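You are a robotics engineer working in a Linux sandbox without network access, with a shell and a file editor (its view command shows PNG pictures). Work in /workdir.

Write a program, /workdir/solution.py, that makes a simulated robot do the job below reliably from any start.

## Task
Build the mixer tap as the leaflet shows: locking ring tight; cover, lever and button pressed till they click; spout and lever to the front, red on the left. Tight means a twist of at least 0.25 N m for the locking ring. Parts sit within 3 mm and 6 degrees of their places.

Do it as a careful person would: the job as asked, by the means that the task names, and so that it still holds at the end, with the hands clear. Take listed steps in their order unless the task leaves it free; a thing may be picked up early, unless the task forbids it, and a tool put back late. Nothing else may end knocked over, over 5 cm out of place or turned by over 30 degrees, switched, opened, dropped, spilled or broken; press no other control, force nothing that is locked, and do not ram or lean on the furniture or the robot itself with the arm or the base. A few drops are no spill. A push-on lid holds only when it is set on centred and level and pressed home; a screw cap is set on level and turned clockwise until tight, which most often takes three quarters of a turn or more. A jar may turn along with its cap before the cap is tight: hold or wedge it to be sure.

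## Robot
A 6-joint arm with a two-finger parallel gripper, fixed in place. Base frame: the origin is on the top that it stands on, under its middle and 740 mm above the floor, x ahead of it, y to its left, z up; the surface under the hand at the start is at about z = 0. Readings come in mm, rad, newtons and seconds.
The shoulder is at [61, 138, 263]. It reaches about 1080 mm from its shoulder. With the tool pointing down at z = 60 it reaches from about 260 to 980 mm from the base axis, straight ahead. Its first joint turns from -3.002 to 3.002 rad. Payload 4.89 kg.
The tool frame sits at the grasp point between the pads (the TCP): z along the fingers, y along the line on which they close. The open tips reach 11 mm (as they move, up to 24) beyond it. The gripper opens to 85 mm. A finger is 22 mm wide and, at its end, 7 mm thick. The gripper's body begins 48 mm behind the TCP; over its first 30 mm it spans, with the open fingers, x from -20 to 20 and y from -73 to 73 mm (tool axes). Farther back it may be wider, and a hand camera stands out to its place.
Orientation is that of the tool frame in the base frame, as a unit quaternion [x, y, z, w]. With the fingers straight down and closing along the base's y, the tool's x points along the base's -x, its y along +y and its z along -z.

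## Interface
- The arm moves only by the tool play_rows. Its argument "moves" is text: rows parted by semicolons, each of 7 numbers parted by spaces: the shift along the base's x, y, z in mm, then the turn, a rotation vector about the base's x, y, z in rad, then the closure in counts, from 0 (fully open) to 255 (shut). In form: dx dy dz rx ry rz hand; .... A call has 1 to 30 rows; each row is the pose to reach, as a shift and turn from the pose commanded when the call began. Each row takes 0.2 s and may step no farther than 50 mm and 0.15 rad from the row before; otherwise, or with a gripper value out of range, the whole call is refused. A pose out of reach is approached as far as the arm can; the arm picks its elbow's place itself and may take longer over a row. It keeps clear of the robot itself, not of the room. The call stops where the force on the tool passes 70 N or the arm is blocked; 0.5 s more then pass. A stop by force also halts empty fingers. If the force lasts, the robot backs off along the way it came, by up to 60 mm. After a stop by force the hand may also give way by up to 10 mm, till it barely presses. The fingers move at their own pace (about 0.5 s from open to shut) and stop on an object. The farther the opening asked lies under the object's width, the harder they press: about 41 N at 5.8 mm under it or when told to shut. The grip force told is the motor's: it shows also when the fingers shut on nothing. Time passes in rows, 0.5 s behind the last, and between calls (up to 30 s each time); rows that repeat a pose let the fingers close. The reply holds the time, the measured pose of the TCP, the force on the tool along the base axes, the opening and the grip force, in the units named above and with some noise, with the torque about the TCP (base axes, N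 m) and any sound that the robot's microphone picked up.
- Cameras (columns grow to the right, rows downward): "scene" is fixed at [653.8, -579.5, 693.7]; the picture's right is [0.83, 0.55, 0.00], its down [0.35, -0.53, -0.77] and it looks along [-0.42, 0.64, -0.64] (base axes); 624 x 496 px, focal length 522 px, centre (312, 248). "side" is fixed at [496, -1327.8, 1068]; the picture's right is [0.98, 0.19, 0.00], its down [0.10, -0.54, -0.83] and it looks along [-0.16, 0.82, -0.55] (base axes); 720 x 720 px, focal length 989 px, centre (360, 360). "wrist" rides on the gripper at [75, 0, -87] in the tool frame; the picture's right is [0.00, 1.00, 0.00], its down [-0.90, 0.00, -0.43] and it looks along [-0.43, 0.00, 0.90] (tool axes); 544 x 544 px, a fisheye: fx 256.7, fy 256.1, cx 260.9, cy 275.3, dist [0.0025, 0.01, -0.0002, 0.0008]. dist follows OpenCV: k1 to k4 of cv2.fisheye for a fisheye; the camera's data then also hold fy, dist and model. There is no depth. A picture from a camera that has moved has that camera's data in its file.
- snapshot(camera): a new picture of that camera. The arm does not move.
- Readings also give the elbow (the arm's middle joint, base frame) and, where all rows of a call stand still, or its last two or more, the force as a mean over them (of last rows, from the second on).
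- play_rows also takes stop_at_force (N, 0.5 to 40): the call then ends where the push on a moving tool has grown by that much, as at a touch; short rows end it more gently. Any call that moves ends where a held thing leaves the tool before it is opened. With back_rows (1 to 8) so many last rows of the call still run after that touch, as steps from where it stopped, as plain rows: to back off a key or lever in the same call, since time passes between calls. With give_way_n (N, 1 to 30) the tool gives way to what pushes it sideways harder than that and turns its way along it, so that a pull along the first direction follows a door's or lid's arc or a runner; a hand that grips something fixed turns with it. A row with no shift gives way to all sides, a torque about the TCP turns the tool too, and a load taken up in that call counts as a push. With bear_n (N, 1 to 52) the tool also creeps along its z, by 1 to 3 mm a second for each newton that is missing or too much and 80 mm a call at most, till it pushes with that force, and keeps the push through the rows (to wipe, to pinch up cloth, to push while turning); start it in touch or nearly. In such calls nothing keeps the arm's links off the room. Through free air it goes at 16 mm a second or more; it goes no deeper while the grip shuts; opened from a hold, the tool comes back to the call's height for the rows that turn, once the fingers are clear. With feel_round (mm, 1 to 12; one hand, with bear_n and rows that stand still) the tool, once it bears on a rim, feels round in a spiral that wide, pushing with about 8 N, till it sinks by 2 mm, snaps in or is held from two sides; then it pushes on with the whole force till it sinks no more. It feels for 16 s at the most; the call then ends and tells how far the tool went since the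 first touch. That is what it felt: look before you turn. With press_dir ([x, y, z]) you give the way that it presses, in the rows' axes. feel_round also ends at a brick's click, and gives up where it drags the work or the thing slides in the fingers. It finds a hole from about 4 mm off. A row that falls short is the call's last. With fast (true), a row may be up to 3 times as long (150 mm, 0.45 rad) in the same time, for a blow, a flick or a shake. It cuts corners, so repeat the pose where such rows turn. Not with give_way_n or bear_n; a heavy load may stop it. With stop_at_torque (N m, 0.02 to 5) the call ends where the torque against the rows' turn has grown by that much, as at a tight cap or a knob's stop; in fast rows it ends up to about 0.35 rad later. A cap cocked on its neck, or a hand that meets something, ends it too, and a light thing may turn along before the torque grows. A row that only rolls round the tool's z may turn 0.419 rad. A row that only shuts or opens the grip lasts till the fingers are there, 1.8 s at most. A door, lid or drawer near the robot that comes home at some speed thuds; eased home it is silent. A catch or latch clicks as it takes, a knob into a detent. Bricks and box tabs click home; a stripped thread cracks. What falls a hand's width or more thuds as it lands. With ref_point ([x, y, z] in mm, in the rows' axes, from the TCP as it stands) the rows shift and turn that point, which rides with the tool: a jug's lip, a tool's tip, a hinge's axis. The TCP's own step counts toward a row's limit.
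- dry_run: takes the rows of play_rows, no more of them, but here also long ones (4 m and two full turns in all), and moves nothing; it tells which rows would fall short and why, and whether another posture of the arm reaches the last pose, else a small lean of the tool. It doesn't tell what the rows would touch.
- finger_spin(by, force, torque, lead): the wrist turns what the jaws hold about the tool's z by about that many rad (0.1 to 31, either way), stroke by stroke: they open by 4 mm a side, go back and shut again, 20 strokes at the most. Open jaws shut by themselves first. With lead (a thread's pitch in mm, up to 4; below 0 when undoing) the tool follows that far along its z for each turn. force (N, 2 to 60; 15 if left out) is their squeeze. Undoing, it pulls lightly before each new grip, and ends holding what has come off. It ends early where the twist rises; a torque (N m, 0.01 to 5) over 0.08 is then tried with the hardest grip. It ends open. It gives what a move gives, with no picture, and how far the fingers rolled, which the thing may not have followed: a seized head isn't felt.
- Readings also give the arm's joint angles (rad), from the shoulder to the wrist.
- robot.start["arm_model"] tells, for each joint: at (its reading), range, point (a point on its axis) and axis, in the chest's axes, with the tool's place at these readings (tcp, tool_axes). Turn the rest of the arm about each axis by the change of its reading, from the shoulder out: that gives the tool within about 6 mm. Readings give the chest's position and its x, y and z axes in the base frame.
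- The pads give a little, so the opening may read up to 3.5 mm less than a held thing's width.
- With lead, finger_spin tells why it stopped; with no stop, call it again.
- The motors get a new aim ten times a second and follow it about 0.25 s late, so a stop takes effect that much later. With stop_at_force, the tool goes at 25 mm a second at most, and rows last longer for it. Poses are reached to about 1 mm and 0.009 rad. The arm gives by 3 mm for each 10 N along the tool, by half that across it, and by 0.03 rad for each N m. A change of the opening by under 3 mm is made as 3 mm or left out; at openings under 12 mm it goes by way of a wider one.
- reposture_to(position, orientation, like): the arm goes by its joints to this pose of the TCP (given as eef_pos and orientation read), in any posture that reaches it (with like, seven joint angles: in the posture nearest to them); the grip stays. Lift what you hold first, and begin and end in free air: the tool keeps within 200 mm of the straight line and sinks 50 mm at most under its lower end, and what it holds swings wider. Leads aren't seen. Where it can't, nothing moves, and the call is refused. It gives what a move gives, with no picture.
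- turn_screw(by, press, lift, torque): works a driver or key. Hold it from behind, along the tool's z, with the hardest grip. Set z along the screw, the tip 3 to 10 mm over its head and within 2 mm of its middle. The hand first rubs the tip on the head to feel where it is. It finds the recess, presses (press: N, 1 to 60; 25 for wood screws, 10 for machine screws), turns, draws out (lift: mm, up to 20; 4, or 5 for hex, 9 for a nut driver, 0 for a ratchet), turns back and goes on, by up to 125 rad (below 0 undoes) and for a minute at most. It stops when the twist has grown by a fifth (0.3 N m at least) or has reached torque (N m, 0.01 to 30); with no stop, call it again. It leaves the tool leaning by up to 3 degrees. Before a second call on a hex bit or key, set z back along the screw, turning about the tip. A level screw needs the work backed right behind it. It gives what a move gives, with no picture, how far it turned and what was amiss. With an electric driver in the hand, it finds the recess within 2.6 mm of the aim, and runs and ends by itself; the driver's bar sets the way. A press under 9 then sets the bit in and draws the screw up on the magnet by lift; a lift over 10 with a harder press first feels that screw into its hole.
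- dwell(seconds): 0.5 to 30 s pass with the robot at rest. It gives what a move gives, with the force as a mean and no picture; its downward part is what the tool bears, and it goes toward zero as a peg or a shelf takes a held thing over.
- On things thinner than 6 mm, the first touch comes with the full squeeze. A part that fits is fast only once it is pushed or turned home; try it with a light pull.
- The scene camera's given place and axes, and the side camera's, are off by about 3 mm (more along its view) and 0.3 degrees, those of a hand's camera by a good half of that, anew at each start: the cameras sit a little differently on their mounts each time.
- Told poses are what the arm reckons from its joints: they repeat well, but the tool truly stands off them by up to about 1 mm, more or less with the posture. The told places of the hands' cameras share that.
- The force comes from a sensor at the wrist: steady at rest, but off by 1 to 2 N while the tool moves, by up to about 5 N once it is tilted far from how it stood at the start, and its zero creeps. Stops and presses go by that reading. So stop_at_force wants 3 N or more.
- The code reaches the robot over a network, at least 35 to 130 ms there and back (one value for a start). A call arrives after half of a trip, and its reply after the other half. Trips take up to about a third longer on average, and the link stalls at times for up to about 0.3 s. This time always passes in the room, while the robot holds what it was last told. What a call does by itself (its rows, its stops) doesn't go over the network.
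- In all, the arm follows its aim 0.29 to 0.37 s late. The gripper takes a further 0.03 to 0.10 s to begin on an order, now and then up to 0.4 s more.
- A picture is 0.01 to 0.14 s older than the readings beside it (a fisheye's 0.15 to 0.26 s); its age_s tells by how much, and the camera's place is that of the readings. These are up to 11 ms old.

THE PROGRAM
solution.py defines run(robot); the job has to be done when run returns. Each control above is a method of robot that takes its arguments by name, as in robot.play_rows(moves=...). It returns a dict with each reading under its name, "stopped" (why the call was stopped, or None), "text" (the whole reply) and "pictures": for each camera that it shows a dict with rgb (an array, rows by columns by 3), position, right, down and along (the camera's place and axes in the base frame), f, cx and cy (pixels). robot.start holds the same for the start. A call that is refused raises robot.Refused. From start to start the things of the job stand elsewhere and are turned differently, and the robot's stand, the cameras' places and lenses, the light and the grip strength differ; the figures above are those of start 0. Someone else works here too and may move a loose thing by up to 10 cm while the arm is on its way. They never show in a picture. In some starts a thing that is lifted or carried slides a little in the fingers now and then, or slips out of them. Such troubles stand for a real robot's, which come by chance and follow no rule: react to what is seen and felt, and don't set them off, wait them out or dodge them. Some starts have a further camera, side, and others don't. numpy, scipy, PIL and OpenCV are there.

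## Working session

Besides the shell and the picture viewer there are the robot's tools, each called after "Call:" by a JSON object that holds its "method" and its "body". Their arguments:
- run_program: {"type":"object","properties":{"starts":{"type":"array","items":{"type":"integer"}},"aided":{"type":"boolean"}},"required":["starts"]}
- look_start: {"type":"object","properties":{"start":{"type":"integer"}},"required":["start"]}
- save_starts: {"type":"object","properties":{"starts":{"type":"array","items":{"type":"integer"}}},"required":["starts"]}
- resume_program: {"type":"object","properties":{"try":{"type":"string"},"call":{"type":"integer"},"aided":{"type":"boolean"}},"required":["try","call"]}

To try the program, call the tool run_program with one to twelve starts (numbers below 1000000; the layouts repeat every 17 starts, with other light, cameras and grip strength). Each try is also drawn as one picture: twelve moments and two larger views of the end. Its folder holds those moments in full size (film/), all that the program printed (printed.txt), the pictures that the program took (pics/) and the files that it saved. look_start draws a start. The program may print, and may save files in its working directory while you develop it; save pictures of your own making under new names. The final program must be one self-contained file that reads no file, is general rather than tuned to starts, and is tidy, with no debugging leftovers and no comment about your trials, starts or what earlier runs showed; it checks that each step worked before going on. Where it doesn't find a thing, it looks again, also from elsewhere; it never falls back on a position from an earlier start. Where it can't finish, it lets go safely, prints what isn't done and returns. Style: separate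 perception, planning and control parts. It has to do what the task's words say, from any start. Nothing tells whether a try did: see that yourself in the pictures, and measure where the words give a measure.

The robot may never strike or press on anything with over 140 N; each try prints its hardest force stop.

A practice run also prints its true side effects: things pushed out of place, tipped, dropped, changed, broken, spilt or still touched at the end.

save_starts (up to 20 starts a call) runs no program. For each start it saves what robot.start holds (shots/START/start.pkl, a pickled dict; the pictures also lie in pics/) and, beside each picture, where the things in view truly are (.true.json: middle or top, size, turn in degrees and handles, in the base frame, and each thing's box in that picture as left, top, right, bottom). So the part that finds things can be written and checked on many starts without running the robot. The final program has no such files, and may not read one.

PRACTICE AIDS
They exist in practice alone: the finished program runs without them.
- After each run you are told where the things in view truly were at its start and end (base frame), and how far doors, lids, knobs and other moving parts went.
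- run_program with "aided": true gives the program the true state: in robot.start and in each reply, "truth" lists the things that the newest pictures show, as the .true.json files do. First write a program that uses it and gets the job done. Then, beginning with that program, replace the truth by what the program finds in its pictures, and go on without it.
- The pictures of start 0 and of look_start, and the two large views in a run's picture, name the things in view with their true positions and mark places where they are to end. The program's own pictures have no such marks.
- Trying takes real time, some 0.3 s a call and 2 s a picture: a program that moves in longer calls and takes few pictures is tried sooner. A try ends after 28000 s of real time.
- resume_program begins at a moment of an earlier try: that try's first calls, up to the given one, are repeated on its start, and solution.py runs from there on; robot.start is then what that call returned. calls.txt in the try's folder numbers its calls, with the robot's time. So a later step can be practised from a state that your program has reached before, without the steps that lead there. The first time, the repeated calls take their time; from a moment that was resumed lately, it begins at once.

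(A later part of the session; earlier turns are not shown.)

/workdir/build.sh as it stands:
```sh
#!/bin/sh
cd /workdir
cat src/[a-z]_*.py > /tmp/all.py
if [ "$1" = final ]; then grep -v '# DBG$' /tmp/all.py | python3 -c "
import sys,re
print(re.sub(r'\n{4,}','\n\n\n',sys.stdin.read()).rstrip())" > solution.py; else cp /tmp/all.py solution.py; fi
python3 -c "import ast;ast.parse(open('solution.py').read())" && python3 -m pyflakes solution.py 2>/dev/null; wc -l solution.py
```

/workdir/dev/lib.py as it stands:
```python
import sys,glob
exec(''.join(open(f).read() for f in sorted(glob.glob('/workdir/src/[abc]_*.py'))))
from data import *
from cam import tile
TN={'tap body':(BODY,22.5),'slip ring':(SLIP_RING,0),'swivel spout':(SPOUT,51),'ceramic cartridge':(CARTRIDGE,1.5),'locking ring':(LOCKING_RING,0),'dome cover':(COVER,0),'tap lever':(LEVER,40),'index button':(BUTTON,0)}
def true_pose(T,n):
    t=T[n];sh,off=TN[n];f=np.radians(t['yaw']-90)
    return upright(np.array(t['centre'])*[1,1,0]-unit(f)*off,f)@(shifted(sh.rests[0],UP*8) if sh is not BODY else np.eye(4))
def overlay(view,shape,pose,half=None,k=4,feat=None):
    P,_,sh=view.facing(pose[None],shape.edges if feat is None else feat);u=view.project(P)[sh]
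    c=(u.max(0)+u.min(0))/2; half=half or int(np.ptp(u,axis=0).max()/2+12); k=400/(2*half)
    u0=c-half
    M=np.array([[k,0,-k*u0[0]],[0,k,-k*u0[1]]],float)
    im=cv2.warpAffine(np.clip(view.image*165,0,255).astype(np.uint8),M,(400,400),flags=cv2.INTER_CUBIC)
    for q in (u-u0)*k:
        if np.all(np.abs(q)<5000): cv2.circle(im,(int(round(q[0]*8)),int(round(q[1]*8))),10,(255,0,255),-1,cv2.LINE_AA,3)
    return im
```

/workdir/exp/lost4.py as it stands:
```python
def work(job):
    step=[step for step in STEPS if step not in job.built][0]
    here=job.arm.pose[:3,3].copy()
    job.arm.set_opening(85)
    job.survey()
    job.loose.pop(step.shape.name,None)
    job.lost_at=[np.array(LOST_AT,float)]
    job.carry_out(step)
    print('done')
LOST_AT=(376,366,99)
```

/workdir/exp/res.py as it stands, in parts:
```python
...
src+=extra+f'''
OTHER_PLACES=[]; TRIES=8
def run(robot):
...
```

Call:
{"method": "resume_program", "body": {"try": "061_start128", "call": 138}}

```text
start 128: the program ran to its end; ended at 435 s after 105 calls; force stops 0; side effects: none; picture: runs/062_start128/film.png
truly, at the start (base frame, mm): slip ring middle [231.0, 856.0, 19.0], turned -104.0 degrees; swivel spout middle [281.0, 714.0, 35.0], turned -104.0 degrees; ceramic cartridge middle [227.0, 794.0, 44.0], turned -13.0 degrees; locking ring middle [389.0, 302.0, 21.0], turned 99.0 degrees; dome cover middle [397.0, 90.0, 23.0], turned 17.0 degrees; tap lever middle [316.0, 103.0, 30.0], turned -2.0 degrees; index button middle [405.0, 180.0, 16.0], turned 143.0 degrees; tap body middle [331.0, 480.0, 53.0], turned -90.0 degrees
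truly, at the end (base frame, mm): slip ring middle [353.0, 480.0, 39.0], turned 161.0 degrees; swivel spout middle [302.0, 480.0, 70.0], turned -91.0 degrees; ceramic cartridge middle [352.0, 480.0, 111.0], turned -90.0 degrees; locking ring middle [353.0, 480.0, 108.0], turned -125.0 degrees; dome cover middle [397.0, 90.0, 23.0], turned 17.0 degrees; tap lever middle [316.0, 103.0, 30.0], turned -2.0 degrees; index button middle [405.0, 180.0, 16.0], turned 143.0 degrees; tap body middle [331.0, 480.0, 53.0], turned -90.0 degrees; leaflet middle [554.0, 481.0, 133.0], turned -89.0 degrees; lever board middle [309.0, 200.0, 11.0], turned -92.0 degrees; spout board middle [273.0, 778.0, 19.0], turned -104.0 degrees
done
```

```bash
cd /workdir; grep -v "^      " runs/062_start128/log.txt | cut -c1-170 | head -50; grep -n "out of reach" runs/061_start128/log.txt | head -4;  awk 'NR>560 && NR<760' runs/061_start128/log.txt | grep -v "dry\|picture" | cut -c1-110 | head -60
```

```text
survey {'cover': ([396, 91, 38], 0.78), 'button': ([405, 181, 22], 0.69), 'lever': ([316, 145, 38], 0.68), 'locking ring': ([360, 335, 33], 0.4)}
STEP locking ring
   search locking ring [376. 366.  99.] [([363, 344, 33], 12, 0.83), ([363, 346, 34], 180, 0.7)]
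   spot locking ring 0.68 [363.2 346.6  27.9] tilt 172.3 [0.74, 0.68] [-0.9 -0.4 -29.4 | 16.0 178.3 6.6]
   stand up: pick lean 34 put lean 58 tilt 172 -> 83 [ 3.   0.  12.9  1. ]
   search locking ring [333. 231.  32.] [([328, 240, 30], 90, 0.48)]
   spot locking ring 0.44 [328.7 239.6  32. ] tilt 89.9 [0.44, 0.56] [-9.3 22.7 1.8 | 21.1 8.1 176.2]
   spot locking ring 0.54 [329.1 240.1  31.5] tilt 89.5 [0.39, 0.54, 0.61] [-9.1 23.0 1.4 | 21.9 7.9 177.1]
   hole 0.29 slant 0.47 was facing True
   stand up: pick lean 34 put lean 55 tilt 90 -> 0 [-3.   0.  12.9  1. ]
   search locking ring [277. 241.  21.] [([277, 242, 32], 0, 0.92), ([277, 242, 32], 180, 0.65)]
   spot locking ring 0.75 [277.7 241.8  32.2] tilt 0.4 [0.75, 0.88] [0.3 -0.2 0.3 | 0.2 -0.2 4.3]
   grip yaw -165 lean 0 room 28.9
   above 0.76 last 0.76 [277.7 241.7  32.4] tilt 0.1 [0.0 -0.1 0.2 | -0.2 0.2 -1.0]
   settled 0.76 [-0.2 -0.1 0.6 | -0.1 -0.1 -0.0]
   plate 0.59 [-0.0 -0.0 0.0 | -0.0 0.0 0.0]
   hand locking ring kept 0.68 [0.3 0.5 0.3 | -0.0 0.2 0.0] slid 0.69 [0.1 0.6 0.7 | -0.0 0.4 0.0]
   aim off [-0.01  0.27] goal z 128.6
   lowered gap 0.8
   rolled 17.7 True
   top gap 0.1
380:Trying again: the fallen locking ring is out of reach.
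602:Trying again: the fallen locking ring is out of reach.
721:Trying again: the fallen locking ring is out of reach.
751:Trying again: the fallen locking ring is out of reach.
Trying again: the fallen locking ring is out of reach.
      t751 [374.9 208.3 250.1] F[-0.1  1.1  0.8] w85.2 
STEP locking ring
      t753 [293.  216.8 101.8] F[0.8 1.3 0.9] w85.2 
      t756 [248.4 226.5 101.8] F[0.5 0.  0.7] w85.2 
   spot locking ring 0.41 [223.2 194.   31.1] tilt 90.5 [0.41, 0.45] [1.0 0.8 -0.6 | 1.9 -2.3 0.3]
      t763 [340.1 106.2 101.3] F[0.1 1.  0.1] w85.2 
      t764 [345.   77.7 101.1] F[0.4 1.4 0.5] w85.2 
   spot locking ring 0.42 [222.8 192.4  32.2] tilt 91.8 [0.41, 0.42, 0.64] [0.7 -0.7 0.2 | 4.7 -5.3 -0.4]
      t771 [296.3 183.  101. ] F[0.6 0.  0.6] w85.2 
      t775 [211.3 253.2 101.4] F[0.2 0.4 0.6] w85.2 
   spot locking ring 0.45 [221.9 192.   32.5] tilt 90.2 [0.45, 0.46, 0.61, 0.41] [-0.3 -1.2 0.8 | -11.5 4.9 0.
      t782 [346.5 216.1 223.8] F[-0.4  0.9  0.7] w85.2 
      t783 [375.  208.3 249.6] F[0.4 1.1 1. ] w85.2 
Trying again: the fallen locking ring is out of reach.
      t799 [375.  208.3 249.6] F[0.7 1.  1. ] w85.2 
STEP locking ring
      t801 [292.9 215.8 103. ] F[0.4 0.3 1.2] w85.2 
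      t804 [249.5 227.  102.6] F[0.8 0.7 1. ] w85.2 
   spot locking ring 0.46 [222.4 192.1  32.5] tilt 90.7 [0.47, 0.46] [0.6 0.2 -0.1 | -4.2 1.5 -0.1]
      t811 [339.9 105.3 102.2] F[-0.2  0.8  0.6] w85.2 
      t812 [345.6  76.5 102.7] F[0.1 0.3 0.9] w85.2 
   spot locking ring 0.49 [222.8 191.9  32.3] tilt 91.9 [0.49, 0.47, 0.61] [0.9 -0.1 -0.5 | 0.4 -2.2 0.2]
      t819 [375.3 208.5 250.3] F[0.4 0.  0.2] w85.2 
Trying again: the fallen locking ring is out of reach.
      t822 [375.3 208.3 250.2] F[0.3 0.  0.2] w85.2 
STEP locking ring
      t824 [294.  215.2 103. ] F[0.2 0.6 0.9] w85.2 
      t826 [249.9 225.9 102.3] F[1.1 0.  0.3] w85.2 
   spot locking ring 0.44 [223.  193.7  32. ] tilt 90.1 [0.44, 0.44] [0.3 1.9 0.1 | 11.7 -3.8 -0.3]
      t834 [339.7 104.4 102.1] F[0.7 0.7 0.8] w85.2 
```

```bash
cd /workdir; awk '$2>749 && $2<752' runs/061_start128/calls.txt | tail -3; sed -i 's/^LOST_AT=.*/LOST_AT=(222,192,32)/' exp/lost4.py; python3 exp/res.py 061 128 3 exp/lost4.py; sed -i 's/^OTHER_PLACES=\[\]; TRIES=8/TRIES=6/' solution.py
```

```text
596 750.3 s dry_run
597 751.4 s play_rows
598 751.4 s dry_run
```

Call:
{"method": "resume_program", "body": {"try": "061_start128", "call": 597}}

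```text
start 128: the program ran to its end; ended at 960 s after 83 calls; force stops 0; side effects: none; picture: runs/063_start128/film.png
truly, at the start (base frame, mm): slip ring middle [231.0, 856.0, 19.0], turned -104.0 degrees; swivel spout middle [281.0, 714.0, 35.0], turned -104.0 degrees; ceramic cartridge middle [227.0, 794.0, 44.0], turned -13.0 degrees; locking ring middle [389.0, 302.0, 21.0], turned 99.0 degrees; dome cover middle [397.0, 90.0, 23.0], turned 17.0 degrees; tap lever middle [316.0, 103.0, 30.0], turned -2.0 degrees; index button middle [405.0, 180.0, 16.0], turned 143.0 degrees; tap body middle [331.0, 480.0, 53.0], turned -90.0 degrees
truly, at the end (base frame, mm): slip ring middle [353.0, 480.0, 39.0], turned 161.0 degrees; swivel spout middle [302.0, 481.0, 70.0], turned -91.0 degrees; ceramic cartridge middle [352.0, 480.0, 111.0], turned -90.0 degrees; locking ring middle [353.0, 480.0, 108.0], turned -85.0 degrees; dome cover middle [397.0, 90.0, 23.0], turned 17.0 degrees; tap lever middle [316.0, 103.0, 30.0], turned -2.0 degrees; index button middle [405.0, 180.0, 16.0], turned 143.0 degrees; tap body middle [331.0, 480.0, 53.0], turned -90.0 degrees; leaflet middle [554.0, 481.0, 133.0], turned -89.0 degrees; lever board middle [309.0, 200.0, 11.0], turned -92.0 degrees; spout board middle [273.0, 778.0, 19.0], turned -104.0 degrees
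done
```

```bash
cd /workdir; grep -v "^      " runs/063_start128/log.txt | cut -c1-170 | head -50; ./build.sh; wc -l solution.py
```

```text
survey {'cover': ([395, 91, 38], 0.78), 'lever': ([316, 144, 38], 0.68), 'button': ([405, 181, 22], 0.66)}
STEP locking ring
   search locking ring [222. 192.  32.] [([390, 321, 32], 92, 0.42)]
   spot locking ring 0.39 [391.3 321.3  33.6] tilt 92.0 [0.39, 0.54] [0.9 0.0 1.6 | -4.2 9.8 -0.3]
   spot locking ring 0.54 [391.3 321.4  33.2] tilt 92.7 [0.39, 0.54, 0.57] [1.0 0.2 1.0 | -6.1 12.6 -0.8]
   hole 0.39 slant 0.45 was facing False
   stand up: pick lean 11 put lean 70 tilt 88 -> 30 [ 3.  -0.  12.9  1. ]
   search locking ring [328. 265.  31.] [([321, 272, 32], 0, 0.87), ([321, 272, 32], 180, 0.56)]
   spot locking ring 0.71 [321.3 272.3  31.9] tilt 0.2 [0.71, 0.86] [0.2 0.6 -0.4 | -0.2 -0.1 3.7]
   grip yaw -150 lean 0 room 46.4
   above 0.78 last 0.78 [321.3 272.3  32.1] tilt 0.2 [0.0 -0.0 0.1 | -0.2 0.1 -0.9]
   settled 0.78 [-0.3 -0.2 0.9 | 0.2 0.0 -0.0]
   plate 0.59 [-0.2 -0.6 -0.0 | -0.0 -0.0 0.1]
   hand locking ring kept 0.70 [0.3 0.8 0.3 | -0.0 0.1 0.0] slid 0.71 [0.2 0.8 0.4 | -0.0 0.6 0.0]
   aim off [0.17 0.31] goal z 129.7
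   lowered gap 0.3
   rolled 16.8 True
   top gap 0.0
1979 solution.py
1979 solution.py
```

```bash
cd /workdir; cat src/f_arm.py; cat build.sh
```

```text
# ------------------------------------------------------------------ control: the arm

GIVE = 0.3  # mm that the arm yields for each newton along the tool


class Setback(Exception):
    """A step went wrong and has to be begun again."""


class GiveUp(Exception):
    """The job can't be finished."""


class Arm:
    """Absolute moves on top of play_rows; keeps track of the commanded pose."""

    def __init__(self, robot):
        self.robot = robot
        self.reading = robot.start
        self.adopt_measured()
        self.asked = self.width
        self.free_force = 0.0
        self.clicked = False    # whether a catch was heard to take, and not to let go since

    @property
    def closure(self):
        """The gripper's counts for the opening asked."""
        return int(round(np.interp(self.asked, [0, 17.9, 35.3, 52.1, 65.2, 85.1], [255, 200, 150, 100, 60, 0])))

    @property
    def measured(self):
        return pose_of(self.reading["eef_pos"], Rotation.from_quat(self.reading["orientation"]).as_matrix())

    @property
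    def width(self):
        return self.reading["grip_width"]

    @property
    def z(self):
        return self.reading["eef_pos"][2]

    @property
    def push(self):
        """How hard the tool presses down."""
        return self.reading["wrist_force"][2] - self.free_force

    @property
    def heard(self):
        return " ".join(text for text in self.reading["text"].splitlines() if text.startswith("heard"))

    @property
    def cramped(self):
        """Whether the last move fell short to keep the arm clear of itself."""
        return "would meet the robot" in self.reading["text"]

    def holds(self):
        return self.reading["gripper_force"] > 5 and self.width > max(self.asked + 4, 3)

    def note(self, reply):
        self.reading = reply
        last = max(("snap", "click", "pop"), key=self.heard.rfind)
        if last in self.heard:
            self.clicked = last != "pop"
        extra = [t for t in reply['text'].splitlines() if not t.startswith(('time_s', 'eef_pos', 'orientation', 'wrist_force', 'moment', 'grip_width', 'gripper_force', 'joint', 'elbow', 'chest', 'mean', 'picture', 'truth'))]  # DBG
        log('      t%.0f %s F%s w%.1f %s' % (reply['time_s'], np.round(reply['eef_pos'], 1), np.round(reply['wrist_force'], 1), self.width, ' / '.join(extra).replace('the commanded pose now lies on the row', '').replace('the force on the tool changed by as much as was asked', 'FORCE')[:200]))  # DBG
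        return reply

    def adopt_measured(self):
        self.pose, self.samples = self.measured, 0

    def rows(self, poses):
        """The poses as text; a turn that grows past half a circle keeps its sense."""
        rows, swing = [], np.zeros(3)
        for pose in poses:
            short = turn_between(self.pose, pose)
            long = short * (1 - 2 * np.pi / (np.linalg.norm(short) + 1e-9))
            swing = short if np.linalg.norm(short - swing) <= np.linalg.norm(long - swing) else long
            rows.append("%.2f %.2f %.2f %.5f %.5f %.5f %d" % (*(pose - self.pose)[:3, 3], *swing, self.closure))
        return "; ".join(rows)

    def send(self, poses, **options):
        """One call; False if it was stopped."""
        reply = self.note(self.robot.play_rows(moves=self.rows(poses), **options))
        self.pose = poses[-1]
        return not reply["stopped"]

    def play(self, poses):
        """Runs through the poses in free air; False if the arm was stopped or fell short."""
        for first in range(0, len(poses), 15):
            arrived = self.send(poses[first:first + 15])
            off = np.linalg.norm(self.measured[:3, 3] - self.pose[:3, 3])
            if not arrived or off > 4 or np.linalg.norm(turn_between(self.pose, self.measured)) > 0.03:
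                self.adopt_measured()
                return False
            self.samples = min(self.samples + 1, 5)
            self.pose = blend(self.pose, self.measured, 1 / self.samples)
        return True

    def follow(self, waypoints, step=36.0):
        return self.play(in_steps(self.pose, waypoints, step) + [waypoints[-1]])

    def settle(self, pose):
        """A short move that ends exactly at the pose, also after the tool was pushed aside."""
        for _ in range(3):
            self.follow([pose], 6.0)
            if np.linalg.norm((self.measured - pose)[:3, 3]) < 0.9:
                break

    def reaches(self, *ways):
        """Whether the arm can go these ways, one after the other."""
        stride = sum(map(len, ways)) // (30 - 3 * len(ways)) + 1
        some = [pose for way in ways for pose in way[:-2:stride] + way[-2:]]
        text = self.robot.dry_run(moves=self.rows(some))["text"]
        if "every row is in reach" not in text: log('      dry', some[-1][:3, 3].round(), text[:260].replace('\n', ' / '))  # DBG
        return "every row is in reach" in text

    def lower(self, z, force, step, along=UP):
        """In a straight line from free air down to this height; False if it met something or fell short."""
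        self.free_force = self.reading["wrist_force"][2]
        poses = in_steps(self.pose, [at_height(self.pose, z, along)], step)
        for first in range(0, len(poses), 30):
            if not self.send(poses[first:first + 30], stop_at_force=force) or self.z > self.pose[2, 3] + 3.5:
                self.pose = at_height(self.pose, self.z - GIVE * max(self.push, 0), along)
                return False
        return True

    def bear(self, force, rows=6, spin=0.0, **options):
        """Presses straight down with this force, perhaps turning, and then stops pressing."""
        poses = [self.pose @ upright((0, 0, 0), spin * (k + 1) / rows) for k in range(rows)]
        self.send(poses, bear_n=force, press_dir=[0, 0, -1], **options)
        pressed = self.z
        for _ in range(3):
            if self.push > 2.5:
                self.send([shifted(self.pose, UP * GIVE * self.push)] * 2)
        self.adopt_measured()
        return pressed

    def rise(self, z, step=15.0):
        """Straight up to this height, out of whatever the tool is touching."""
        return z <= self.pose[2, 3] or self.follow([at_height(self.pose, z)], step)

    def set_opening(self, opening):
        self.asked = opening
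        self.send([self.pose] * 2)

    def spin(self, angle, torque, lead):
        """Screws what the jaws hold; tells how far it went and whether the torque was reached."""
        reply = self.note(self.robot.finger_spin(by=angle, force=30, torque=torque, lead=lead))
        self.adopt_measured()
        self.asked = self.width
        return abs(reply["fingers rolled"]), "torque asked" in (reply["stopped"] or "")

    def picture(self, camera="wrist"):
        log('      picture')  # DBG
        reply = self.robot.snapshot(camera=camera)
        for t in reply.get('truth', []):  # DBG
            old = TRUTH.get(t['name']); TRUTH[t['name']] = t  # DBG
            if old and np.linalg.norm(np.subtract(t['centre'], old['centre'])) > 2.5: log('   TRUTH', t['name'], old['centre'], '->', t['centre'], 'yaw', old['yaw'], t['yaw'], 'tilt', t['tilt'])  # DBG
        return reply["pictures"][camera]
#!/bin/sh
cd /workdir
cat src/[a-z]_*.py > /tmp/all.py
if [ "$1" = final ]; then grep -v '# DBG$' /tmp/all.py | python3 -c "
import sys,re
print(re.sub(r'\n{4,}','\n\n\n',sys.stdin.read()).rstrip())" > solution.py; else cp /tmp/all.py solution.py; fi
python3 -c "import ast;ast.parse(open('solution.py').read())" && python3 -m pyflakes solution.py 2>/dev/null; wc -l solution.py
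```

Call:
{"method": "run_program", "body": {"starts": [132,133,134,135,136,137,138,139,140,141,142,143]}}

```text
start 132: the program ran to its end; ended at 475 s after 256 calls; force stops 0; side effects: none; picture: runs/064_start132/film.png
truly, at the start (base frame, mm): slip ring middle [-6.0, 321.0, 19.0], turned -49.0 degrees; swivel spout middle [138.0, 279.0, 35.0], turned -49.0 degrees; ceramic cartridge middle [89.0, 441.0, 44.0], turned 136.0 degrees; locking ring middle [496.0, 10.0, 21.0], turned 53.0 degrees; dome cover middle [470.0, -131.0, 23.0], turned -173.0 degrees; tap lever middle [562.0, -103.0, 30.0], turned -133.0 degrees; index button middle [412.0, -67.0, 16.0], turned -89.0 degrees; leaflet middle [522.0, 250.0, 133.0], turned -39.0 degrees; tap body middle [319.0, 149.0, 53.0], turned -45.0 degrees; lever board middle [486.0, -97.0, 11.0], turned -38.0 degrees
truly, at the end (base frame, mm): slip ring middle [335.0, 165.0, 39.0], turned -82.0 degrees; swivel spout middle [298.0, 129.0, 70.0], turned -46.0 degrees; ceramic cartridge middle [333.0, 164.0, 111.0], turned -44.0 degrees; locking ring middle [334.0, 165.0, 108.0], turned 86.0 degrees; dome cover middle [334.0, 165.0, 111.0], turned -127.0 degrees; tap lever middle [307.0, 136.0, 153.0], turned -43.0 degrees; index button middle [334.0, 165.0, 160.0], turned -44.0 degrees; tap body middle [318.0, 149.0, 53.0], turned -45.0 degrees; leaflet middle [522.0, 250.0, 133.0], turned -39.0 degrees; spout board middle [82.0, 311.0, 19.0], turned -49.0 degrees; lever board middle [486.0, -97.0, 11.0], turned -38.0 degrees
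The tap is built.

start 133: the program ran to its end; ended at 428 s after 245 calls; force stops 0; side effects: none; picture: runs/064_start133/film.png
truly, at the start (base frame, mm): slip ring middle [779.0, -245.0, 19.0], turned -179.0 degrees; swivel spout middle [656.0, -330.0, 35.0], turned -179.0 degrees; ceramic cartridge middle [720.0, -320.0, 44.0], turned -84.0 degrees; locking ring middle [275.0, -398.0, 21.0], turned 123.0 degrees; dome cover middle [260.0, -239.0, 23.0], turned -18.0 degrees; tap lever middle [148.0, -393.0, 30.0], turned -37.0 degrees; index button middle [287.0, -311.0, 16.0], turned -69.0 degrees
truly, at the end (base frame, mm): slip ring middle [480.0, -354.0, 39.0], turned 86.0 degrees; swivel spout middle [480.0, -302.0, 70.0], turned 179.0 degrees; ceramic cartridge middle [480.0, -352.0, 111.0], turned -179.0 degrees; locking ring middle [480.0, -353.0, 108.0], turned 89.0 degrees; dome cover middle [480.0, -353.0, 111.0], turned -25.0 degrees; tap lever middle [480.0, -313.0, 153.0], turned 180.0 degrees; index button middle [480.0, -353.0, 160.0], turned 178.0 degrees; tap body middle [480.0, -330.0, 53.0], turned 180.0 degrees; leaflet middle [480.0, -552.0, 133.0], turned -180.0 degrees; spout board middle [715.0, -306.0, 19.0], turned -179.0 degrees; lever board middle [188.0, -316.0, 11.0], turned -180.0 degrees
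The tap is built.

start 134: the program ran to its end; ended at 485 s after 315 calls; force stops 0; side effects: none; picture: runs/064_start134/film.png
truly, at the start (base frame, mm): slip ring middle [253.0, 525.0, 19.0], turned -89.0 degrees; swivel spout middle [339.0, 402.0, 35.0], turned -89.0 degrees; ceramic cartridge middle [291.0, 463.0, 44.0], turned 71.0 degrees; locking ring middle [236.0, -90.0, 21.0], turned -143.0 degrees; dome cover middle [364.0, -104.0, 23.0], turned -178.0 degrees; tap lever middle [373.0, -197.0, 30.0], turned 98.0 degrees; index button middle [429.0, -93.0, 16.0], turned -135.0 degrees; leaflet middle [558.0, 186.0, 133.0], turned -92.0 degrees; tap body middle [331.0, 180.0, 53.0], turned -90.0 degrees; spout board middle [315.0, 461.0, 19.0], turned -89.0 degrees
truly, at the end (base frame, mm): slip ring middle [353.0, 179.0, 39.0], turned 156.0 degrees; swivel spout middle [302.0, 180.0, 70.0], turned -91.0 degrees; ceramic cartridge middle [352.0, 179.0, 111.0], turned -90.0 degrees; locking ring middle [353.0, 179.0, 108.0], turned -96.0 degrees; dome cover middle [353.0, 179.0, 111.0], turned -141.0 degrees; tap lever middle [313.0, 180.0, 153.0], turned -91.0 degrees; index button middle [353.0, 179.0, 160.0], turned -90.0 degrees; tap body middle [331.0, 180.0, 53.0], turned -90.0 degrees; leaflet middle [558.0, 186.0, 133.0], turned -92.0 degrees; spout board middle [314.0, 461.0, 19.0], turned -89.0 degrees; lever board middle [320.0, -105.0, 11.0], turned -90.0 degrees
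The tap is built.

start 135: the program ran to its end; ended at 480 s after 273 calls; force stops 0; side effects: none; picture: runs/064_start135/film.png
truly, at the start (base frame, mm): slip ring middle [226.0, 396.0, 19.0], turned -83.0 degrees; swivel spout middle [323.0, 282.0, 35.0], turned -83.0 degrees; ceramic cartridge middle [372.0, 405.0, 44.0], turned 92.0 degrees; locking ring middle [234.0, -193.0, 21.0], turned 112.0 degrees; dome cover middle [234.0, -311.0, 23.0], turned 151.0 degrees; tap lever middle [372.0, -240.0, 30.0], turned 111.0 degrees; index button middle [319.0, -108.0, 16.0], turned -101.0 degrees; spout board middle [293.0, 339.0, 19.0], turned -83.0 degrees; tap body middle [331.0, 80.0, 53.0], turned -90.0 degrees; leaflet middle [551.0, 63.0, 133.0], turned -91.0 degrees
truly, at the end (base frame, mm): slip ring middle [353.0, 79.0, 39.0], turned -136.0 degrees; swivel spout middle [302.0, 80.0, 70.0], turned -91.0 degrees; ceramic cartridge middle [351.0, 80.0, 111.0], turned -90.0 degrees; locking ring middle [353.0, 80.0, 108.0], turned 167.0 degrees; dome cover middle [353.0, 80.0, 111.0], turned -133.0 degrees; tap lever middle [313.0, 79.0, 153.0], turned -89.0 degrees; index button middle [353.0, 80.0, 160.0], turned -90.0 degrees; tap body middle [330.0, 80.0, 53.0], turned -90.0 degrees; leaflet middle [551.0, 63.0, 133.0], turned -91.0 degrees; spout board middle [293.0, 339.0, 19.0], turned -83.0 degrees; lever board middle [314.0, -210.0, 11.0], turned -90.0 degrees
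The tap is built.

start 136: the program ran to its end; ended at 584 s after 288 calls; force stops 0; side effects: none; picture: runs/064_start136/film.png
truly, at the start (base frame, mm): slip ring middle [-10.0, 345.0, 19.0], turned -57.0 degrees; swivel spout middle [127.0, 284.0, 35.0], turned -57.0 degrees; ceramic cartridge middle [121.0, 391.0, 44.0], turned -152.0 degrees; locking ring middle [457.0, 8.0, 21.0], turned -79.0 degrees; dome cover middle [387.0, -81.0, 23.0], turned -77.0 degrees; tap lever middle [584.0, -108.0, 30.0], turned 29.0 degrees; index button middle [526.0, -187.0, 16.0], turned 54.0 degrees; spout board middle [76.0, 322.0, 19.0], turned -57.0 degrees; leaflet middle [417.0, 368.0, 133.0], turned -46.0 degrees; tap body middle [319.0, 149.0, 53.0], turned -45.0 degrees
truly, at the end (base frame, mm): slip ring middle [335.0, 165.0, 39.0], turned -90.0 degrees; swivel spout middle [297.0, 130.0, 70.0], turned -48.0 degrees; ceramic cartridge middle [333.0, 163.0, 111.0], turned -46.0 degrees; locking ring middle [334.0, 165.0, 108.0], turned -50.0 degrees; dome cover middle [334.0, 165.0, 111.0], turned -4.0 degrees; tap lever middle [305.0, 137.0, 153.0], turned -48.0 degrees; index button middle [334.0, 164.0, 160.0], turned -45.0 degrees; tap body middle [318.0, 149.0, 53.0], turned -46.0 degrees; leaflet middle [417.0, 368.0, 133.0], turned -46.0 degrees; lever board middle [513.0, -59.0, 11.0], turned -45.0 degrees; spout board middle [76.0, 322.0, 19.0], turned -58.0 degrees
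Trying again: the arm was stopped on its way.
The tap is built.

start 137: the program ran to its end; ended at 584 s after 317 calls; force stops 0; side effects: none; picture: runs/064_start137/film.png
truly, at the start (base frame, mm): slip ring middle [214.0, 236.0, 19.0], turned -79.0 degrees; swivel spout middle [319.0, 128.0, 35.0], turned -79.0 degrees; ceramic cartridge middle [383.0, 234.0, 44.0], turned -178.0 degrees; locking ring middle [211.0, -307.0, 21.0], turned 67.0 degrees; dome cover middle [241.0, -429.0, 23.0], turned -98.0 degrees; tap lever middle [366.0, -468.0, 30.0], turned -54.0 degrees; index button middle [241.0, -508.0, 16.0], turned -102.0 degrees; leaflet middle [561.0, -82.0, 133.0], turned -90.0 degrees; tap body middle [330.0, -120.0, 53.0], turned -90.0 degrees; spout board middle [285.0, 183.0, 19.0], turned -79.0 degrees
truly, at the end (base frame, mm): slip ring middle [354.0, -120.0, 39.0], turned -106.0 degrees; swivel spout middle [302.0, -120.0, 70.0], turned -91.0 degrees; ceramic cartridge middle [352.0, -120.0, 111.0], turned -91.0 degrees; locking ring middle [353.0, -120.0, 108.0], turned 129.0 degrees; dome cover middle [353.0, -120.0, 111.0], turned -11.0 degrees; tap lever middle [313.0, -120.0, 153.0], turned -91.0 degrees; index button middle [353.0, -120.0, 160.0], turned -90.0 degrees; tap body middle [330.0, -120.0, 53.0], turned -90.0 degrees; leaflet middle [561.0, -82.0, 133.0], turned -90.0 degrees; lever board middle [303.0, -425.0, 11.0], turned -98.0 degrees; spout board middle [285.0, 183.0, 19.0], turned -79.0 degrees
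Trying again: the arm was stopped on its way.
The tap is built.

start 138: the program ran to its end; ended at 523 s after 303 calls; force stops 0; side effects: none; picture: runs/064_start138/film.png
truly, at the start (base frame, mm): slip ring middle [227.0, 401.0, 19.0], turned -88.0 degrees; swivel spout middle [315.0, 280.0, 35.0], turned -88.0 degrees; ceramic cartridge middle [313.0, 342.0, 44.0], turned -160.0 degrees; locking ring middle [326.0, -96.0, 21.0], turned 51.0 degrees; dome cover middle [422.0, -276.0, 23.0], turned -34.0 degrees; tap lever middle [368.0, -178.0, 30.0], turned 93.0 degrees; index button middle [253.0, -308.0, 16.0], turned -6.0 degrees; leaflet middle [561.0, 84.0, 133.0], turned -92.0 degrees; tap body middle [331.0, 80.0, 53.0], turned -90.0 degrees; spout board middle [289.0, 339.0, 19.0], turned -88.0 degrees
truly, at the end (base frame, mm): slip ring middle [353.0, 80.0, 39.0], turned -136.0 degrees; swivel spout middle [302.0, 80.0, 70.0], turned -91.0 degrees; ceramic cartridge middle [351.0, 80.0, 111.0], turned -90.0 degrees; locking ring middle [353.0, 80.0, 108.0], turned 69.0 degrees; dome cover middle [353.0, 80.0, 111.0], turned -63.0 degrees; tap lever middle [312.0, 79.0, 153.0], turned -89.0 degrees; index button middle [352.0, 80.0, 160.0], turned -90.0 degrees; tap body middle [330.0, 80.0, 53.0], turned -90.0 degrees; leaflet middle [561.0, 84.0, 133.0], turned -92.0 degrees; spout board middle [288.0, 339.0, 19.0], turned -88.0 degrees; lever board middle [323.0, -206.0, 11.0], turned -89.0 degrees
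Trying again: the fingers did not close on the cover.
The tap is built.

start 139: the program ran to its end; ended at 646 s after 344 calls; force stops 0; side effects: none; picture: runs/064_start139/film.png
truly, at the start (base frame, mm): slip ring middle [-10.0, 363.0, 19.0], turned -54.0 degrees; swivel spout middle [130.0, 310.0, 35.0], turned -54.0 degrees; ceramic cartridge middle [107.0, 387.0, 44.0], turned 105.0 degrees; locking ring middle [452.0, 57.0, 21.0], turned -39.0 degrees; dome cover middle [400.0, -72.0, 23.0], turned -169.0 degrees; tap lever middle [575.0, -20.0, 30.0], turned 82.0 degrees; index button middle [395.0, 34.0, 16.0], turned -10.0 degrees; leaflet middle [440.0, 341.0, 133.0], turned -45.0 degrees; tap body middle [283.0, 184.0, 53.0], turned -45.0 degrees; spout board middle [77.0, 345.0, 19.0], turned -54.0 degrees
truly, at the end (base frame, mm): slip ring middle [298.0, 201.0, 39.0], turned -90.0 degrees; swivel spout middle [262.0, 165.0, 70.0], turned -46.0 degrees; ceramic cartridge middle [298.0, 200.0, 111.0], turned -45.0 degrees; locking ring middle [298.0, 201.0, 108.0], turned -4.0 degrees; dome cover middle [298.0, 201.0, 111.0], turned -90.0 degrees; tap lever middle [270.0, 173.0, 153.0], turned -45.0 degrees; index button middle [299.0, 201.0, 160.0], turned -44.0 degrees; tap body middle [283.0, 185.0, 53.0], turned -45.0 degrees; leaflet middle [440.0, 341.0, 133.0], turned -45.0 degrees; spout board middle [76.0, 345.0, 19.0], turned -54.0 degrees; lever board middle [477.0, -25.0, 11.0], turned -45.0 degrees
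Trying again: the arm was stopped on its way.
The tap is built.

start 140: the program ran to its end; ended at 451 s after 256 calls; force stops 0; side effects: none; picture: runs/064_start140/film.png
truly, at the start (base frame, mm): slip ring middle [2.0, 315.0, 19.0], turned -58.0 degrees; swivel spout middle [139.0, 252.0, 35.0], turned -58.0 degrees; ceramic cartridge middle [85.0, 418.0, 44.0], turned 39.0 degrees; locking ring middle [468.0, -17.0, 21.0], turned -162.0 degrees; dome cover middle [520.0, -137.0, 23.0], turned 43.0 degrees; tap lever middle [637.0, -101.0, 30.0], turned 100.0 degrees; index button middle [385.0, -54.0, 16.0], turned -103.0 degrees; leaflet middle [468.0, 313.0, 133.0], turned -44.0 degrees; tap body middle [319.0, 149.0, 53.0], turned -45.0 degrees
truly, at the end (base frame, mm): slip ring middle [334.0, 165.0, 39.0], turned -88.0 degrees; swivel spout middle [298.0, 130.0, 70.0], turned -46.0 degrees; ceramic cartridge middle [333.0, 165.0, 111.0], turned -45.0 degrees; locking ring middle [334.0, 165.0, 108.0], turned -115.0 degrees; dome cover middle [334.0, 165.0, 111.0], turned 115.0 degrees; tap lever middle [306.0, 137.0, 153.0], turned -45.0 degrees; index button middle [334.0, 166.0, 160.0], turned -45.0 degrees; tap body middle [318.0, 149.0, 53.0], turned -45.0 degrees; leaflet middle [468.0, 313.0, 133.0], turned -44.0 degrees; spout board middle [88.0, 291.0, 19.0], turned -58.0 degrees; lever board middle [504.0, -71.0, 11.0], turned -50.0 degrees
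The tap is built.

start 141: the program ran to its end; ended at 468 s after 264 calls; force stops 0; side effects: none; picture: runs/064_start141/film.png
truly, at the start (base frame, mm): slip ring middle [214.0, 328.0, 19.0], turned -101.0 degrees; swivel spout middle [270.0, 188.0, 35.0], turned -101.0 degrees; ceramic cartridge middle [343.0, 247.0, 44.0], turned 175.0 degrees; locking ring middle [346.0, -258.0, 21.0], turned -86.0 degrees; dome cover middle [255.0, -411.0, 23.0], turned -14.0 degrees; tap lever middle [385.0, -347.0, 30.0], turned 104.0 degrees; index button middle [394.0, -270.0, 16.0], turned 93.0 degrees; leaflet middle [552.0, 0.0, 133.0], turned -90.0 degrees; tap body middle [331.0, -20.0, 53.0], turned -90.0 degrees; spout board middle [259.0, 252.0, 19.0], turned -101.0 degrees
truly, at the end (base frame, mm): slip ring middle [353.0, -20.0, 39.0], turned -158.0 degrees; swivel spout middle [302.0, -19.0, 70.0], turned -91.0 degrees; ceramic cartridge middle [352.0, -19.0, 111.0], turned -90.0 degrees; locking ring middle [353.0, -19.0, 108.0], turned -53.0 degrees; dome cover middle [353.0, -19.0, 111.0], turned 72.0 degrees; tap lever middle [313.0, -19.0, 153.0], turned -90.0 degrees; index button middle [353.0, -19.0, 160.0], turned -92.0 degrees; tap body middle [330.0, -19.0, 53.0], turned -90.0 degrees; leaflet middle [552.0, 0.0, 133.0], turned -90.0 degrees; spout board middle [259.0, 252.0, 19.0], turned -102.0 degrees; lever board middle [296.0, -331.0, 11.0], turned -86.0 degrees
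The tap is built.

start 142: the program ran to its end; ended at 459 s after 268 calls; force stops 0; side effects: none; picture: runs/064_start142/film.png
truly, at the start (base frame, mm): slip ring middle [848.0, -214.0, 19.0], turned -168.0 degrees; swivel spout middle [744.0, -322.0, 35.0], turned -167.0 degrees; ceramic cartridge middle [820.0, -290.0, 44.0], turned -68.0 degrees; locking ring middle [304.0, -221.0, 21.0], turned -137.0 degrees; dome cover middle [257.0, -389.0, 23.0], turned -74.0 degrees; tap lever middle [134.0, -322.0, 30.0], turned -23.0 degrees; index button middle [238.0, -214.0, 16.0], turned 77.0 degrees
truly, at the end (base frame, mm): slip ring middle [480.0, -354.0, 39.0], turned 158.0 degrees; swivel spout middle [480.0, -302.0, 70.0], turned 179.0 degrees; ceramic cartridge middle [480.0, -352.0, 111.0], turned 180.0 degrees; locking ring middle [480.0, -353.0, 108.0], turned -180.0 degrees; dome cover middle [480.0, -353.0, 111.0], turned -90.0 degrees; tap lever middle [480.0, -313.0, 153.0], turned -180.0 degrees; index button middle [480.0, -353.0, 160.0], turned -179.0 degrees; tap body middle [480.0, -331.0, 53.0], turned 180.0 degrees; leaflet middle [479.0, -558.0, 133.0], turned -180.0 degrees; lever board middle [195.0, -320.0, 11.0], turned -180.0 degrees; spout board middle [798.0, -286.0, 19.0], turned -168.0 degrees
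The tap is built.

start 143: the program ran to its end; ended at 501 s after 266 calls; force stops 0; side effects: none; picture: runs/064_start143/film.png
truly, at the start (base frame, mm): slip ring middle [223.0, 462.0, 19.0], turned -113.0 degrees; swivel spout middle [251.0, 315.0, 35.0], turned -113.0 degrees; ceramic cartridge middle [356.0, 343.0, 44.0], turned -36.0 degrees; locking ring middle [354.0, -147.0, 21.0], turned -86.0 degrees; dome cover middle [234.0, -233.0, 23.0], turned 69.0 degrees; tap lever middle [364.0, -296.0, 30.0], turned 88.0 degrees; index button middle [299.0, -171.0, 16.0], turned 160.0 degrees; leaflet middle [558.0, 38.0, 133.0], turned -92.0 degrees; lever board middle [304.0, -244.0, 11.0], turned -95.0 degrees; tap body middle [331.0, 80.0, 53.0], turned -90.0 degrees
truly, at the end (base frame, mm): slip ring middle [353.0, 80.0, 39.0], turned -166.0 degrees; swivel spout middle [302.0, 81.0, 70.0], turned -91.0 degrees; ceramic cartridge middle [351.0, 80.0, 111.0], turned -90.0 degrees; locking ring middle [353.0, 81.0, 108.0], turned -75.0 degrees; dome cover middle [353.0, 81.0, 111.0], turned 115.0 degrees; tap lever middle [313.0, 80.0, 153.0], turned -90.0 degrees; index button middle [353.0, 80.0, 160.0], turned -89.0 degrees; tap body middle [330.0, 81.0, 53.0], turned -90.0 degrees; leaflet middle [558.0, 38.0, 133.0], turned -92.0 degrees; spout board middle [253.0, 379.0, 19.0], turned -113.0 degrees; lever board middle [304.0, -244.0, 11.0], turned -95.0 degrees
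The tap is built.
```

```bash
cd /workdir; python3 dev/judge.py 064; for s in 136 137 138 139; do echo == $s; grep -v "^      " runs/064_start$s/log.txt | grep -B6 -A14 "Trying again" | cut -c1-170; done
```

```text
132 cart:L28.8
133 cart:L30.9 swing button 0.87 -1.8
134 
135 cart:L28.7
136 !arm was stopped on its way. S leve:plate 0.28 [0.5 -0.3 0.0 swing spout 0.75 -2.7 swing button 0.86 -3.9 swing spout 0.70 -2.4
137 spou:L64.4 !arm was stopped on its way. S S butt:UP S
138 !fingers did not close on the cover. swing button 0.88 10.7
139 !arm was stopped on its way. S butt:UP S butt:UP S swing spout 0.72 -1.8
140 swing spout 0.76 -1.8
141 swing button 0.89 -2.2
142 cove:L23.3
143 S
== 136
   pressed, clicks 1
STEP lever
   spot lever 0.66 [565.7 -71.9  33.3] tilt 2.1 [0.71, 0.66] [1.7 1.1 -5.5 | 0.2 -1.3 -0.7]
   grip yaw 0 lean 0 room 41.7
   above 0.69 last 0.69 [565.  -72.8  36.5] tilt 1.4 [-0.7 -0.9 3.2 | 1.0 1.0 0.5]
   settled 0.69 [-0.0 0.2 -0.5 | -0.8 1.1 -0.2]
Trying again: the arm was stopped on its way.
STEP lever
   search lever [492.   3.  72.] [([469, 77, 38], 30, 0.67), ([469, 79, 33], 0, 0.62), ([468, 80, 38], 178, 0.56)]
   spot lever 0.72 [469.2  77.3  40.9] tilt 22.9 [0.72, 0.8] [0.5 0.8 3.1 | -5.8 9.5 2.5]
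   grip yaw -30 lean 0 room 17.9
   above 0.72 last 0.67 [469.   77.2  41.5] tilt 23.1 [-0.2 -0.1 0.6 | 0.2 -0.9 -0.3]
   settled 0.71 [0.1 -0.1 0.1 | 0.8 2.0 0.8]
   plate 0.28 [0.5 -0.3 0.0 | -0.0 0.0 0.1]
   hand lever kept 0.70 [-1.0 -0.4 -0.7 | -0.1 -0.0 0.1] slid 0.71 [-0.4 -0.6 -1.5 | -0.0 -1.3 -0.7]
   aim off [-0.02  0.04] goal z 161.6
   lowered gap 12.2
   felt gap -0.0
   top gap 0.8
   pressed, clicks 1
STEP button
== 137
   pressed, clicks 1
STEP button
   spot button 0.87 [ 240.4 -506.9   23.5] tilt 0.6 [0.94, 0.87] [0.1 0.4 1.1 | 0.2 -0.1 -1.7]
   grip yaw 0 lean 0 room 160.2
   above 0.89 last 0.89 [ 240.4 -506.8   23.9] tilt 0.9 [0.0 0.0 0.3 | 0.3 -0.1 0.1]
   settled 0.88 [0.2 -0.1 -0.9 | -0.8 0.4 0.1]
Trying again: the arm was stopped on its way.
STEP button
   search button [ 254. -459.   47.] [([254, -458, 23], 0, 0.78), ([253, -460, 20], 30, 0.69), ([253, -460, 15], 61, 0.42)]
   spot button 0.00 [ 253.7 -458.4   25.1] tilt 0.3 [0.93, 0.0] [0.2 -0.4 2.1 | 0.3 0.0 -1.0]
   spot button 0.00 [ 252.6 -460.9   23.7] tilt 35.0 [0.0, 0.01] [-1.2 -2.8 0.2 | 0.1 0.6 -104.8]
   search button [ 268. -411.   87.] [([227, -520, 16], 180, 0.57), ([229, -521, 16], 102, 0.4)]
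   spot button 0.62 [ 227.8 -519.4   17.1] tilt 91.4 [0.67, 0.62] [-2.4 -4.4 9.2 | -86.5 -55.4 -91.1]
   stand up: pick lean 46 put lean 38 tilt 91 -> 8 [-3.   0.  21.2  1. ]
   search button [ 378. -360.   19.] [([377, -359, 23], 0, 0.76), ([379, -359, 13], 30, 0.69)]
   spot button 0.88 [ 377.3 -359.1   23.8] tilt 0.8 [0.88, 0.89] [0.1 -0.1 1.0 | 0.3 0.7 1.0]
   grip yaw 0 lean 0 room 15.8
   above 0.88 last 0.83 [ 377.6 -359.2   23.1] tilt 0.7 [0.2 -0.2 -0.7 | -0.0 -0.1 -0.2]
   settled 0.89 [0.0 0.0 -0.1 | -0.3 -0.6 -0.2]
   plate 0.59 [0.2 -0.1 -0.0 | -0.0 -0.0 -0.1]
   hand button kept 0.74 [0.2 0.9 0.1 | 0.0 -0.0 -0.6] slid 0.72 [0.4 0.8 0.7 | 0.0 1.4 0.1]
== 138
   top gap 0.0
STEP cover
   spot cover 0.79 [ 421.4 -276.4   36.9] tilt 0.3 [0.79, 0.86] [0.8 0.2 -1.4 | -0.6 -0.1 1.7]
   grip yaw 90 lean 0 room 21.8
   above 0.81 last 0.81 [ 421.2 -276.4   37.6] tilt 1.0 [-0.3 -0.0 0.7 | -0.4 -1.0 2.0]
   settled 0.81 [0.0 0.1 0.4 | 0.6 0.8 -0.0]
Trying again: the fingers did not close on the cover.
STEP cover
   spot cover 0.79 [ 423.8 -275.9   37.7] tilt 0.9 [0.79, 0.83] [2.6 0.5 -0.3 | -0.8 0.4 2.5]
   grip yaw -165 lean 0 room 17.5
   above 0.83 last 0.88 [ 423.8 -275.8   37.9] tilt 0.8 [-0.0 0.1 0.2 | 0.3 0.2 3.3]
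   settled 0.83 [-0.0 -0.0 0.1 | 0.6 -0.5 -0.0]
   plate 0.64 [1.0 -0.0 0.0 | -0.0 0.0 -0.1]
   hand cover kept 0.64 [0.4 0.0 0.4 | 0.1 0.1 0.0] slid 0.64 [0.1 0.0 0.7 | 0.0 0.1 -0.0]
   aim off [ 0.44 -0.44] goal z 124.2
   lowered gap 0.1
   top gap 0.7
   pressed, clicks 1
STEP lever
   spot lever 0.58 [ 329.  -180.7   37. ] tilt 1.8 [0.64, 0.58] [2.5 0.7 0.5 | -1.3 -0.1 -0.7]
   grip yaw 0 lean 0 room 39.5
== 139
   grip yaw 0 lean 0 room 72.8
   above 0.86 last 0.06 [394.7  33.4  22.7] tilt 0.9 [0.0 -0.0 -0.1 | 0.4 0.4 0.9]
   spot button 0.89 [394.6  33.8  22.6] tilt 0.5 [0.94, 0.89] [-0.1 0.4 -0.3 | 0.2 0.1 0.2]
   grip yaw 0 lean 0 room 72.5
   above 0.89 last 0.08 [394.6  33.8  22.4] tilt 0.7 [0.0 -0.0 -0.1 | 0.3 0.0 -0.0]
   settled 0.89 [-0.1 -0.1 0.6 | -0.4 -0.5 0.1]
Trying again: the arm was stopped on its way.
STEP button
   search button [373.  71.  61.] [([238, 238, 17], 169, 0.46), ([363, 89, 15], 168, 0.44), ([239, 239, 18], 73, 0.41)]
   spot button 0.01 [248.6 246.4  16.8] tilt 168.8 [0.01, 0.05] [10.5 8.4 0.0 | -0.2 -0.2 0.1]
   spot button 0.44 [362.3  89.4   8.3] tilt 89.4 [0.59, 0.44] [-3.5 7.3 1.5 | 99.0 -45.8 100.1]
   spot button 0.46 [362.2  89.3   6.3] tilt 89.8 [0.59, 0.37, 0.46] [-3.6 7.1 -0.6 | 99.3 -44.1 99.7]
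   spot button 0.42 [362.3  89.2   6.5] tilt 91.0 [0.57, 0.39, 0.46, 0.42] [-3.5 7.1 -0.5 | 98.2 -42.5 98.6]
   stand up: pick lean 11 put lean 66 tilt 91 -> 36 [-3.   0.  19.2  1. ]
   search button [418.  38.  17.] [([415, 41, 13], 72, 0.56)]
   spot button 0.60 [415.1  41.1  16.2] tilt 73.3 [0.72, 0.6] [0.6 0.1 3.3 | 8.4 -14.5 -10.9]
   stand up: pick lean 11 put lean 62 tilt 73 -> 0 [-6.  -0.  19.2  1. ]
   search button [493.  37.  17.] [([493, 36, 23], 0, 0.77), ([494, 36, 16], 19, 0.76)]
   spot button 0.89 [492.8  36.3  22.3] tilt 0.4 [0.9, 0.89] [0.1 -0.0 -0.7 | 0.3 -0.1 -0.6]
   grip yaw 0 lean 0 room 34.6
   above 0.88 last 0.62 [492.7  36.3  22.9] tilt 0.6 [-0.1 0.1 0.6 | 0.1 0.5 -0.3]
```

```bash
cd /workdir; grep -B12 -A4 "Trying again" runs/064_start138/log.txt | cut -c1-150; grep -v "^      " runs/064_start138/log.txt | sed -n '/STEP button/,$p' | cut -c1-170
```

```text
      picture
   spot cover 0.79 [ 421.4 -276.4   36.9] tilt 0.3 [0.79, 0.86] [0.8 0.2 -1.4 | -0.6 -0.1 1.7]
   grip yaw 90 lean 0 room 21.8
      t324 [ 421.6 -276.4   98.6] F[ 0.4 -0.1  0.9] w85.1 
      picture
   above 0.81 last 0.81 [ 421.2 -276.4   37.6] tilt 1.0 [-0.3 -0.0 0.7 | -0.4 -1.0 2.0]
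   settled 0.81 [0.0 0.1 0.4 | 0.6 0.8 -0.0]
      t326 [ 421.4 -276.4   68.9] F[ 1.  -0.2  0.6] w71.3 
      t329 [ 421.2 -276.8   34. ] F[ 0.4 -0.5  0.4] w71.3 
      t330 [ 421.1 -276.8   34.5] F[ 1.  -0.2  0.3] w71.3 
      t336 [ 421.1 -276.8   35.6] F[0.6 0.  1.3] w64.8 
      t342 [ 421.1 -276.8   35.7] F[0.5 0.5 4. ] w64.8 
Trying again: the fingers did not close on the cover.
      t343 [ 421.2 -276.5   34.7] F[ 1.  -0.3  1. ] w76.9 
      t345 [ 420.7 -276.6  105.8] F[0.6 0.1 0.2] w76.9 
STEP cover
      t347 [ 465.3 -337.3  107.6] F[0.6 0.4 0.2] w84.8 
STEP button
   spot button 0.88 [ 255.6 -309.5   22.4] tilt 0.6 [0.94, 0.88] [3.5 -0.5 0.2 | -0.2 0.8 1.8]
   grip yaw 0 lean 0 room 87.9
   above 0.88 last 0.87 [ 255.4 -309.4   22.9] tilt 1.2 [-0.2 0.1 0.5 | 0.2 0.5 -0.2]
   settled 0.88 [-0.0 -0.0 0.1 | -0.6 -1.0 -0.2]
   plate 0.64 [-0.3 0.1 0.0 | 0.0 0.0 0.0]
   hand button kept 0.68 [0.4 0.3 0.3 | -0.0 -0.0 -4.4] slid 0.65 [0.7 0.2 1.5 | 0.0 3.4 -0.3]
   aim off [0.29 0.37] goal z 184.3
   lowered gap 5.2
   felt gap -0.6
   plate 0.47 [0.1 0.6 0.0 | 0.0 0.0 -0.1]
   plate 0.54 [0.2 -0.6 0.0 | 0.0 0.0 0.1]
   swing spout 0.68 -1.5
   swing button 0.88 10.7
   plate 0.48 [-0.0 0.9 -0.0 | 0.0 0.0 -0.2]
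   plate 0.55 [-0.3 -0.3 -0.0 | -0.0 0.0 -0.0]
   swing spout 0.67 -0.2
   swing button 0.89 0.4
```

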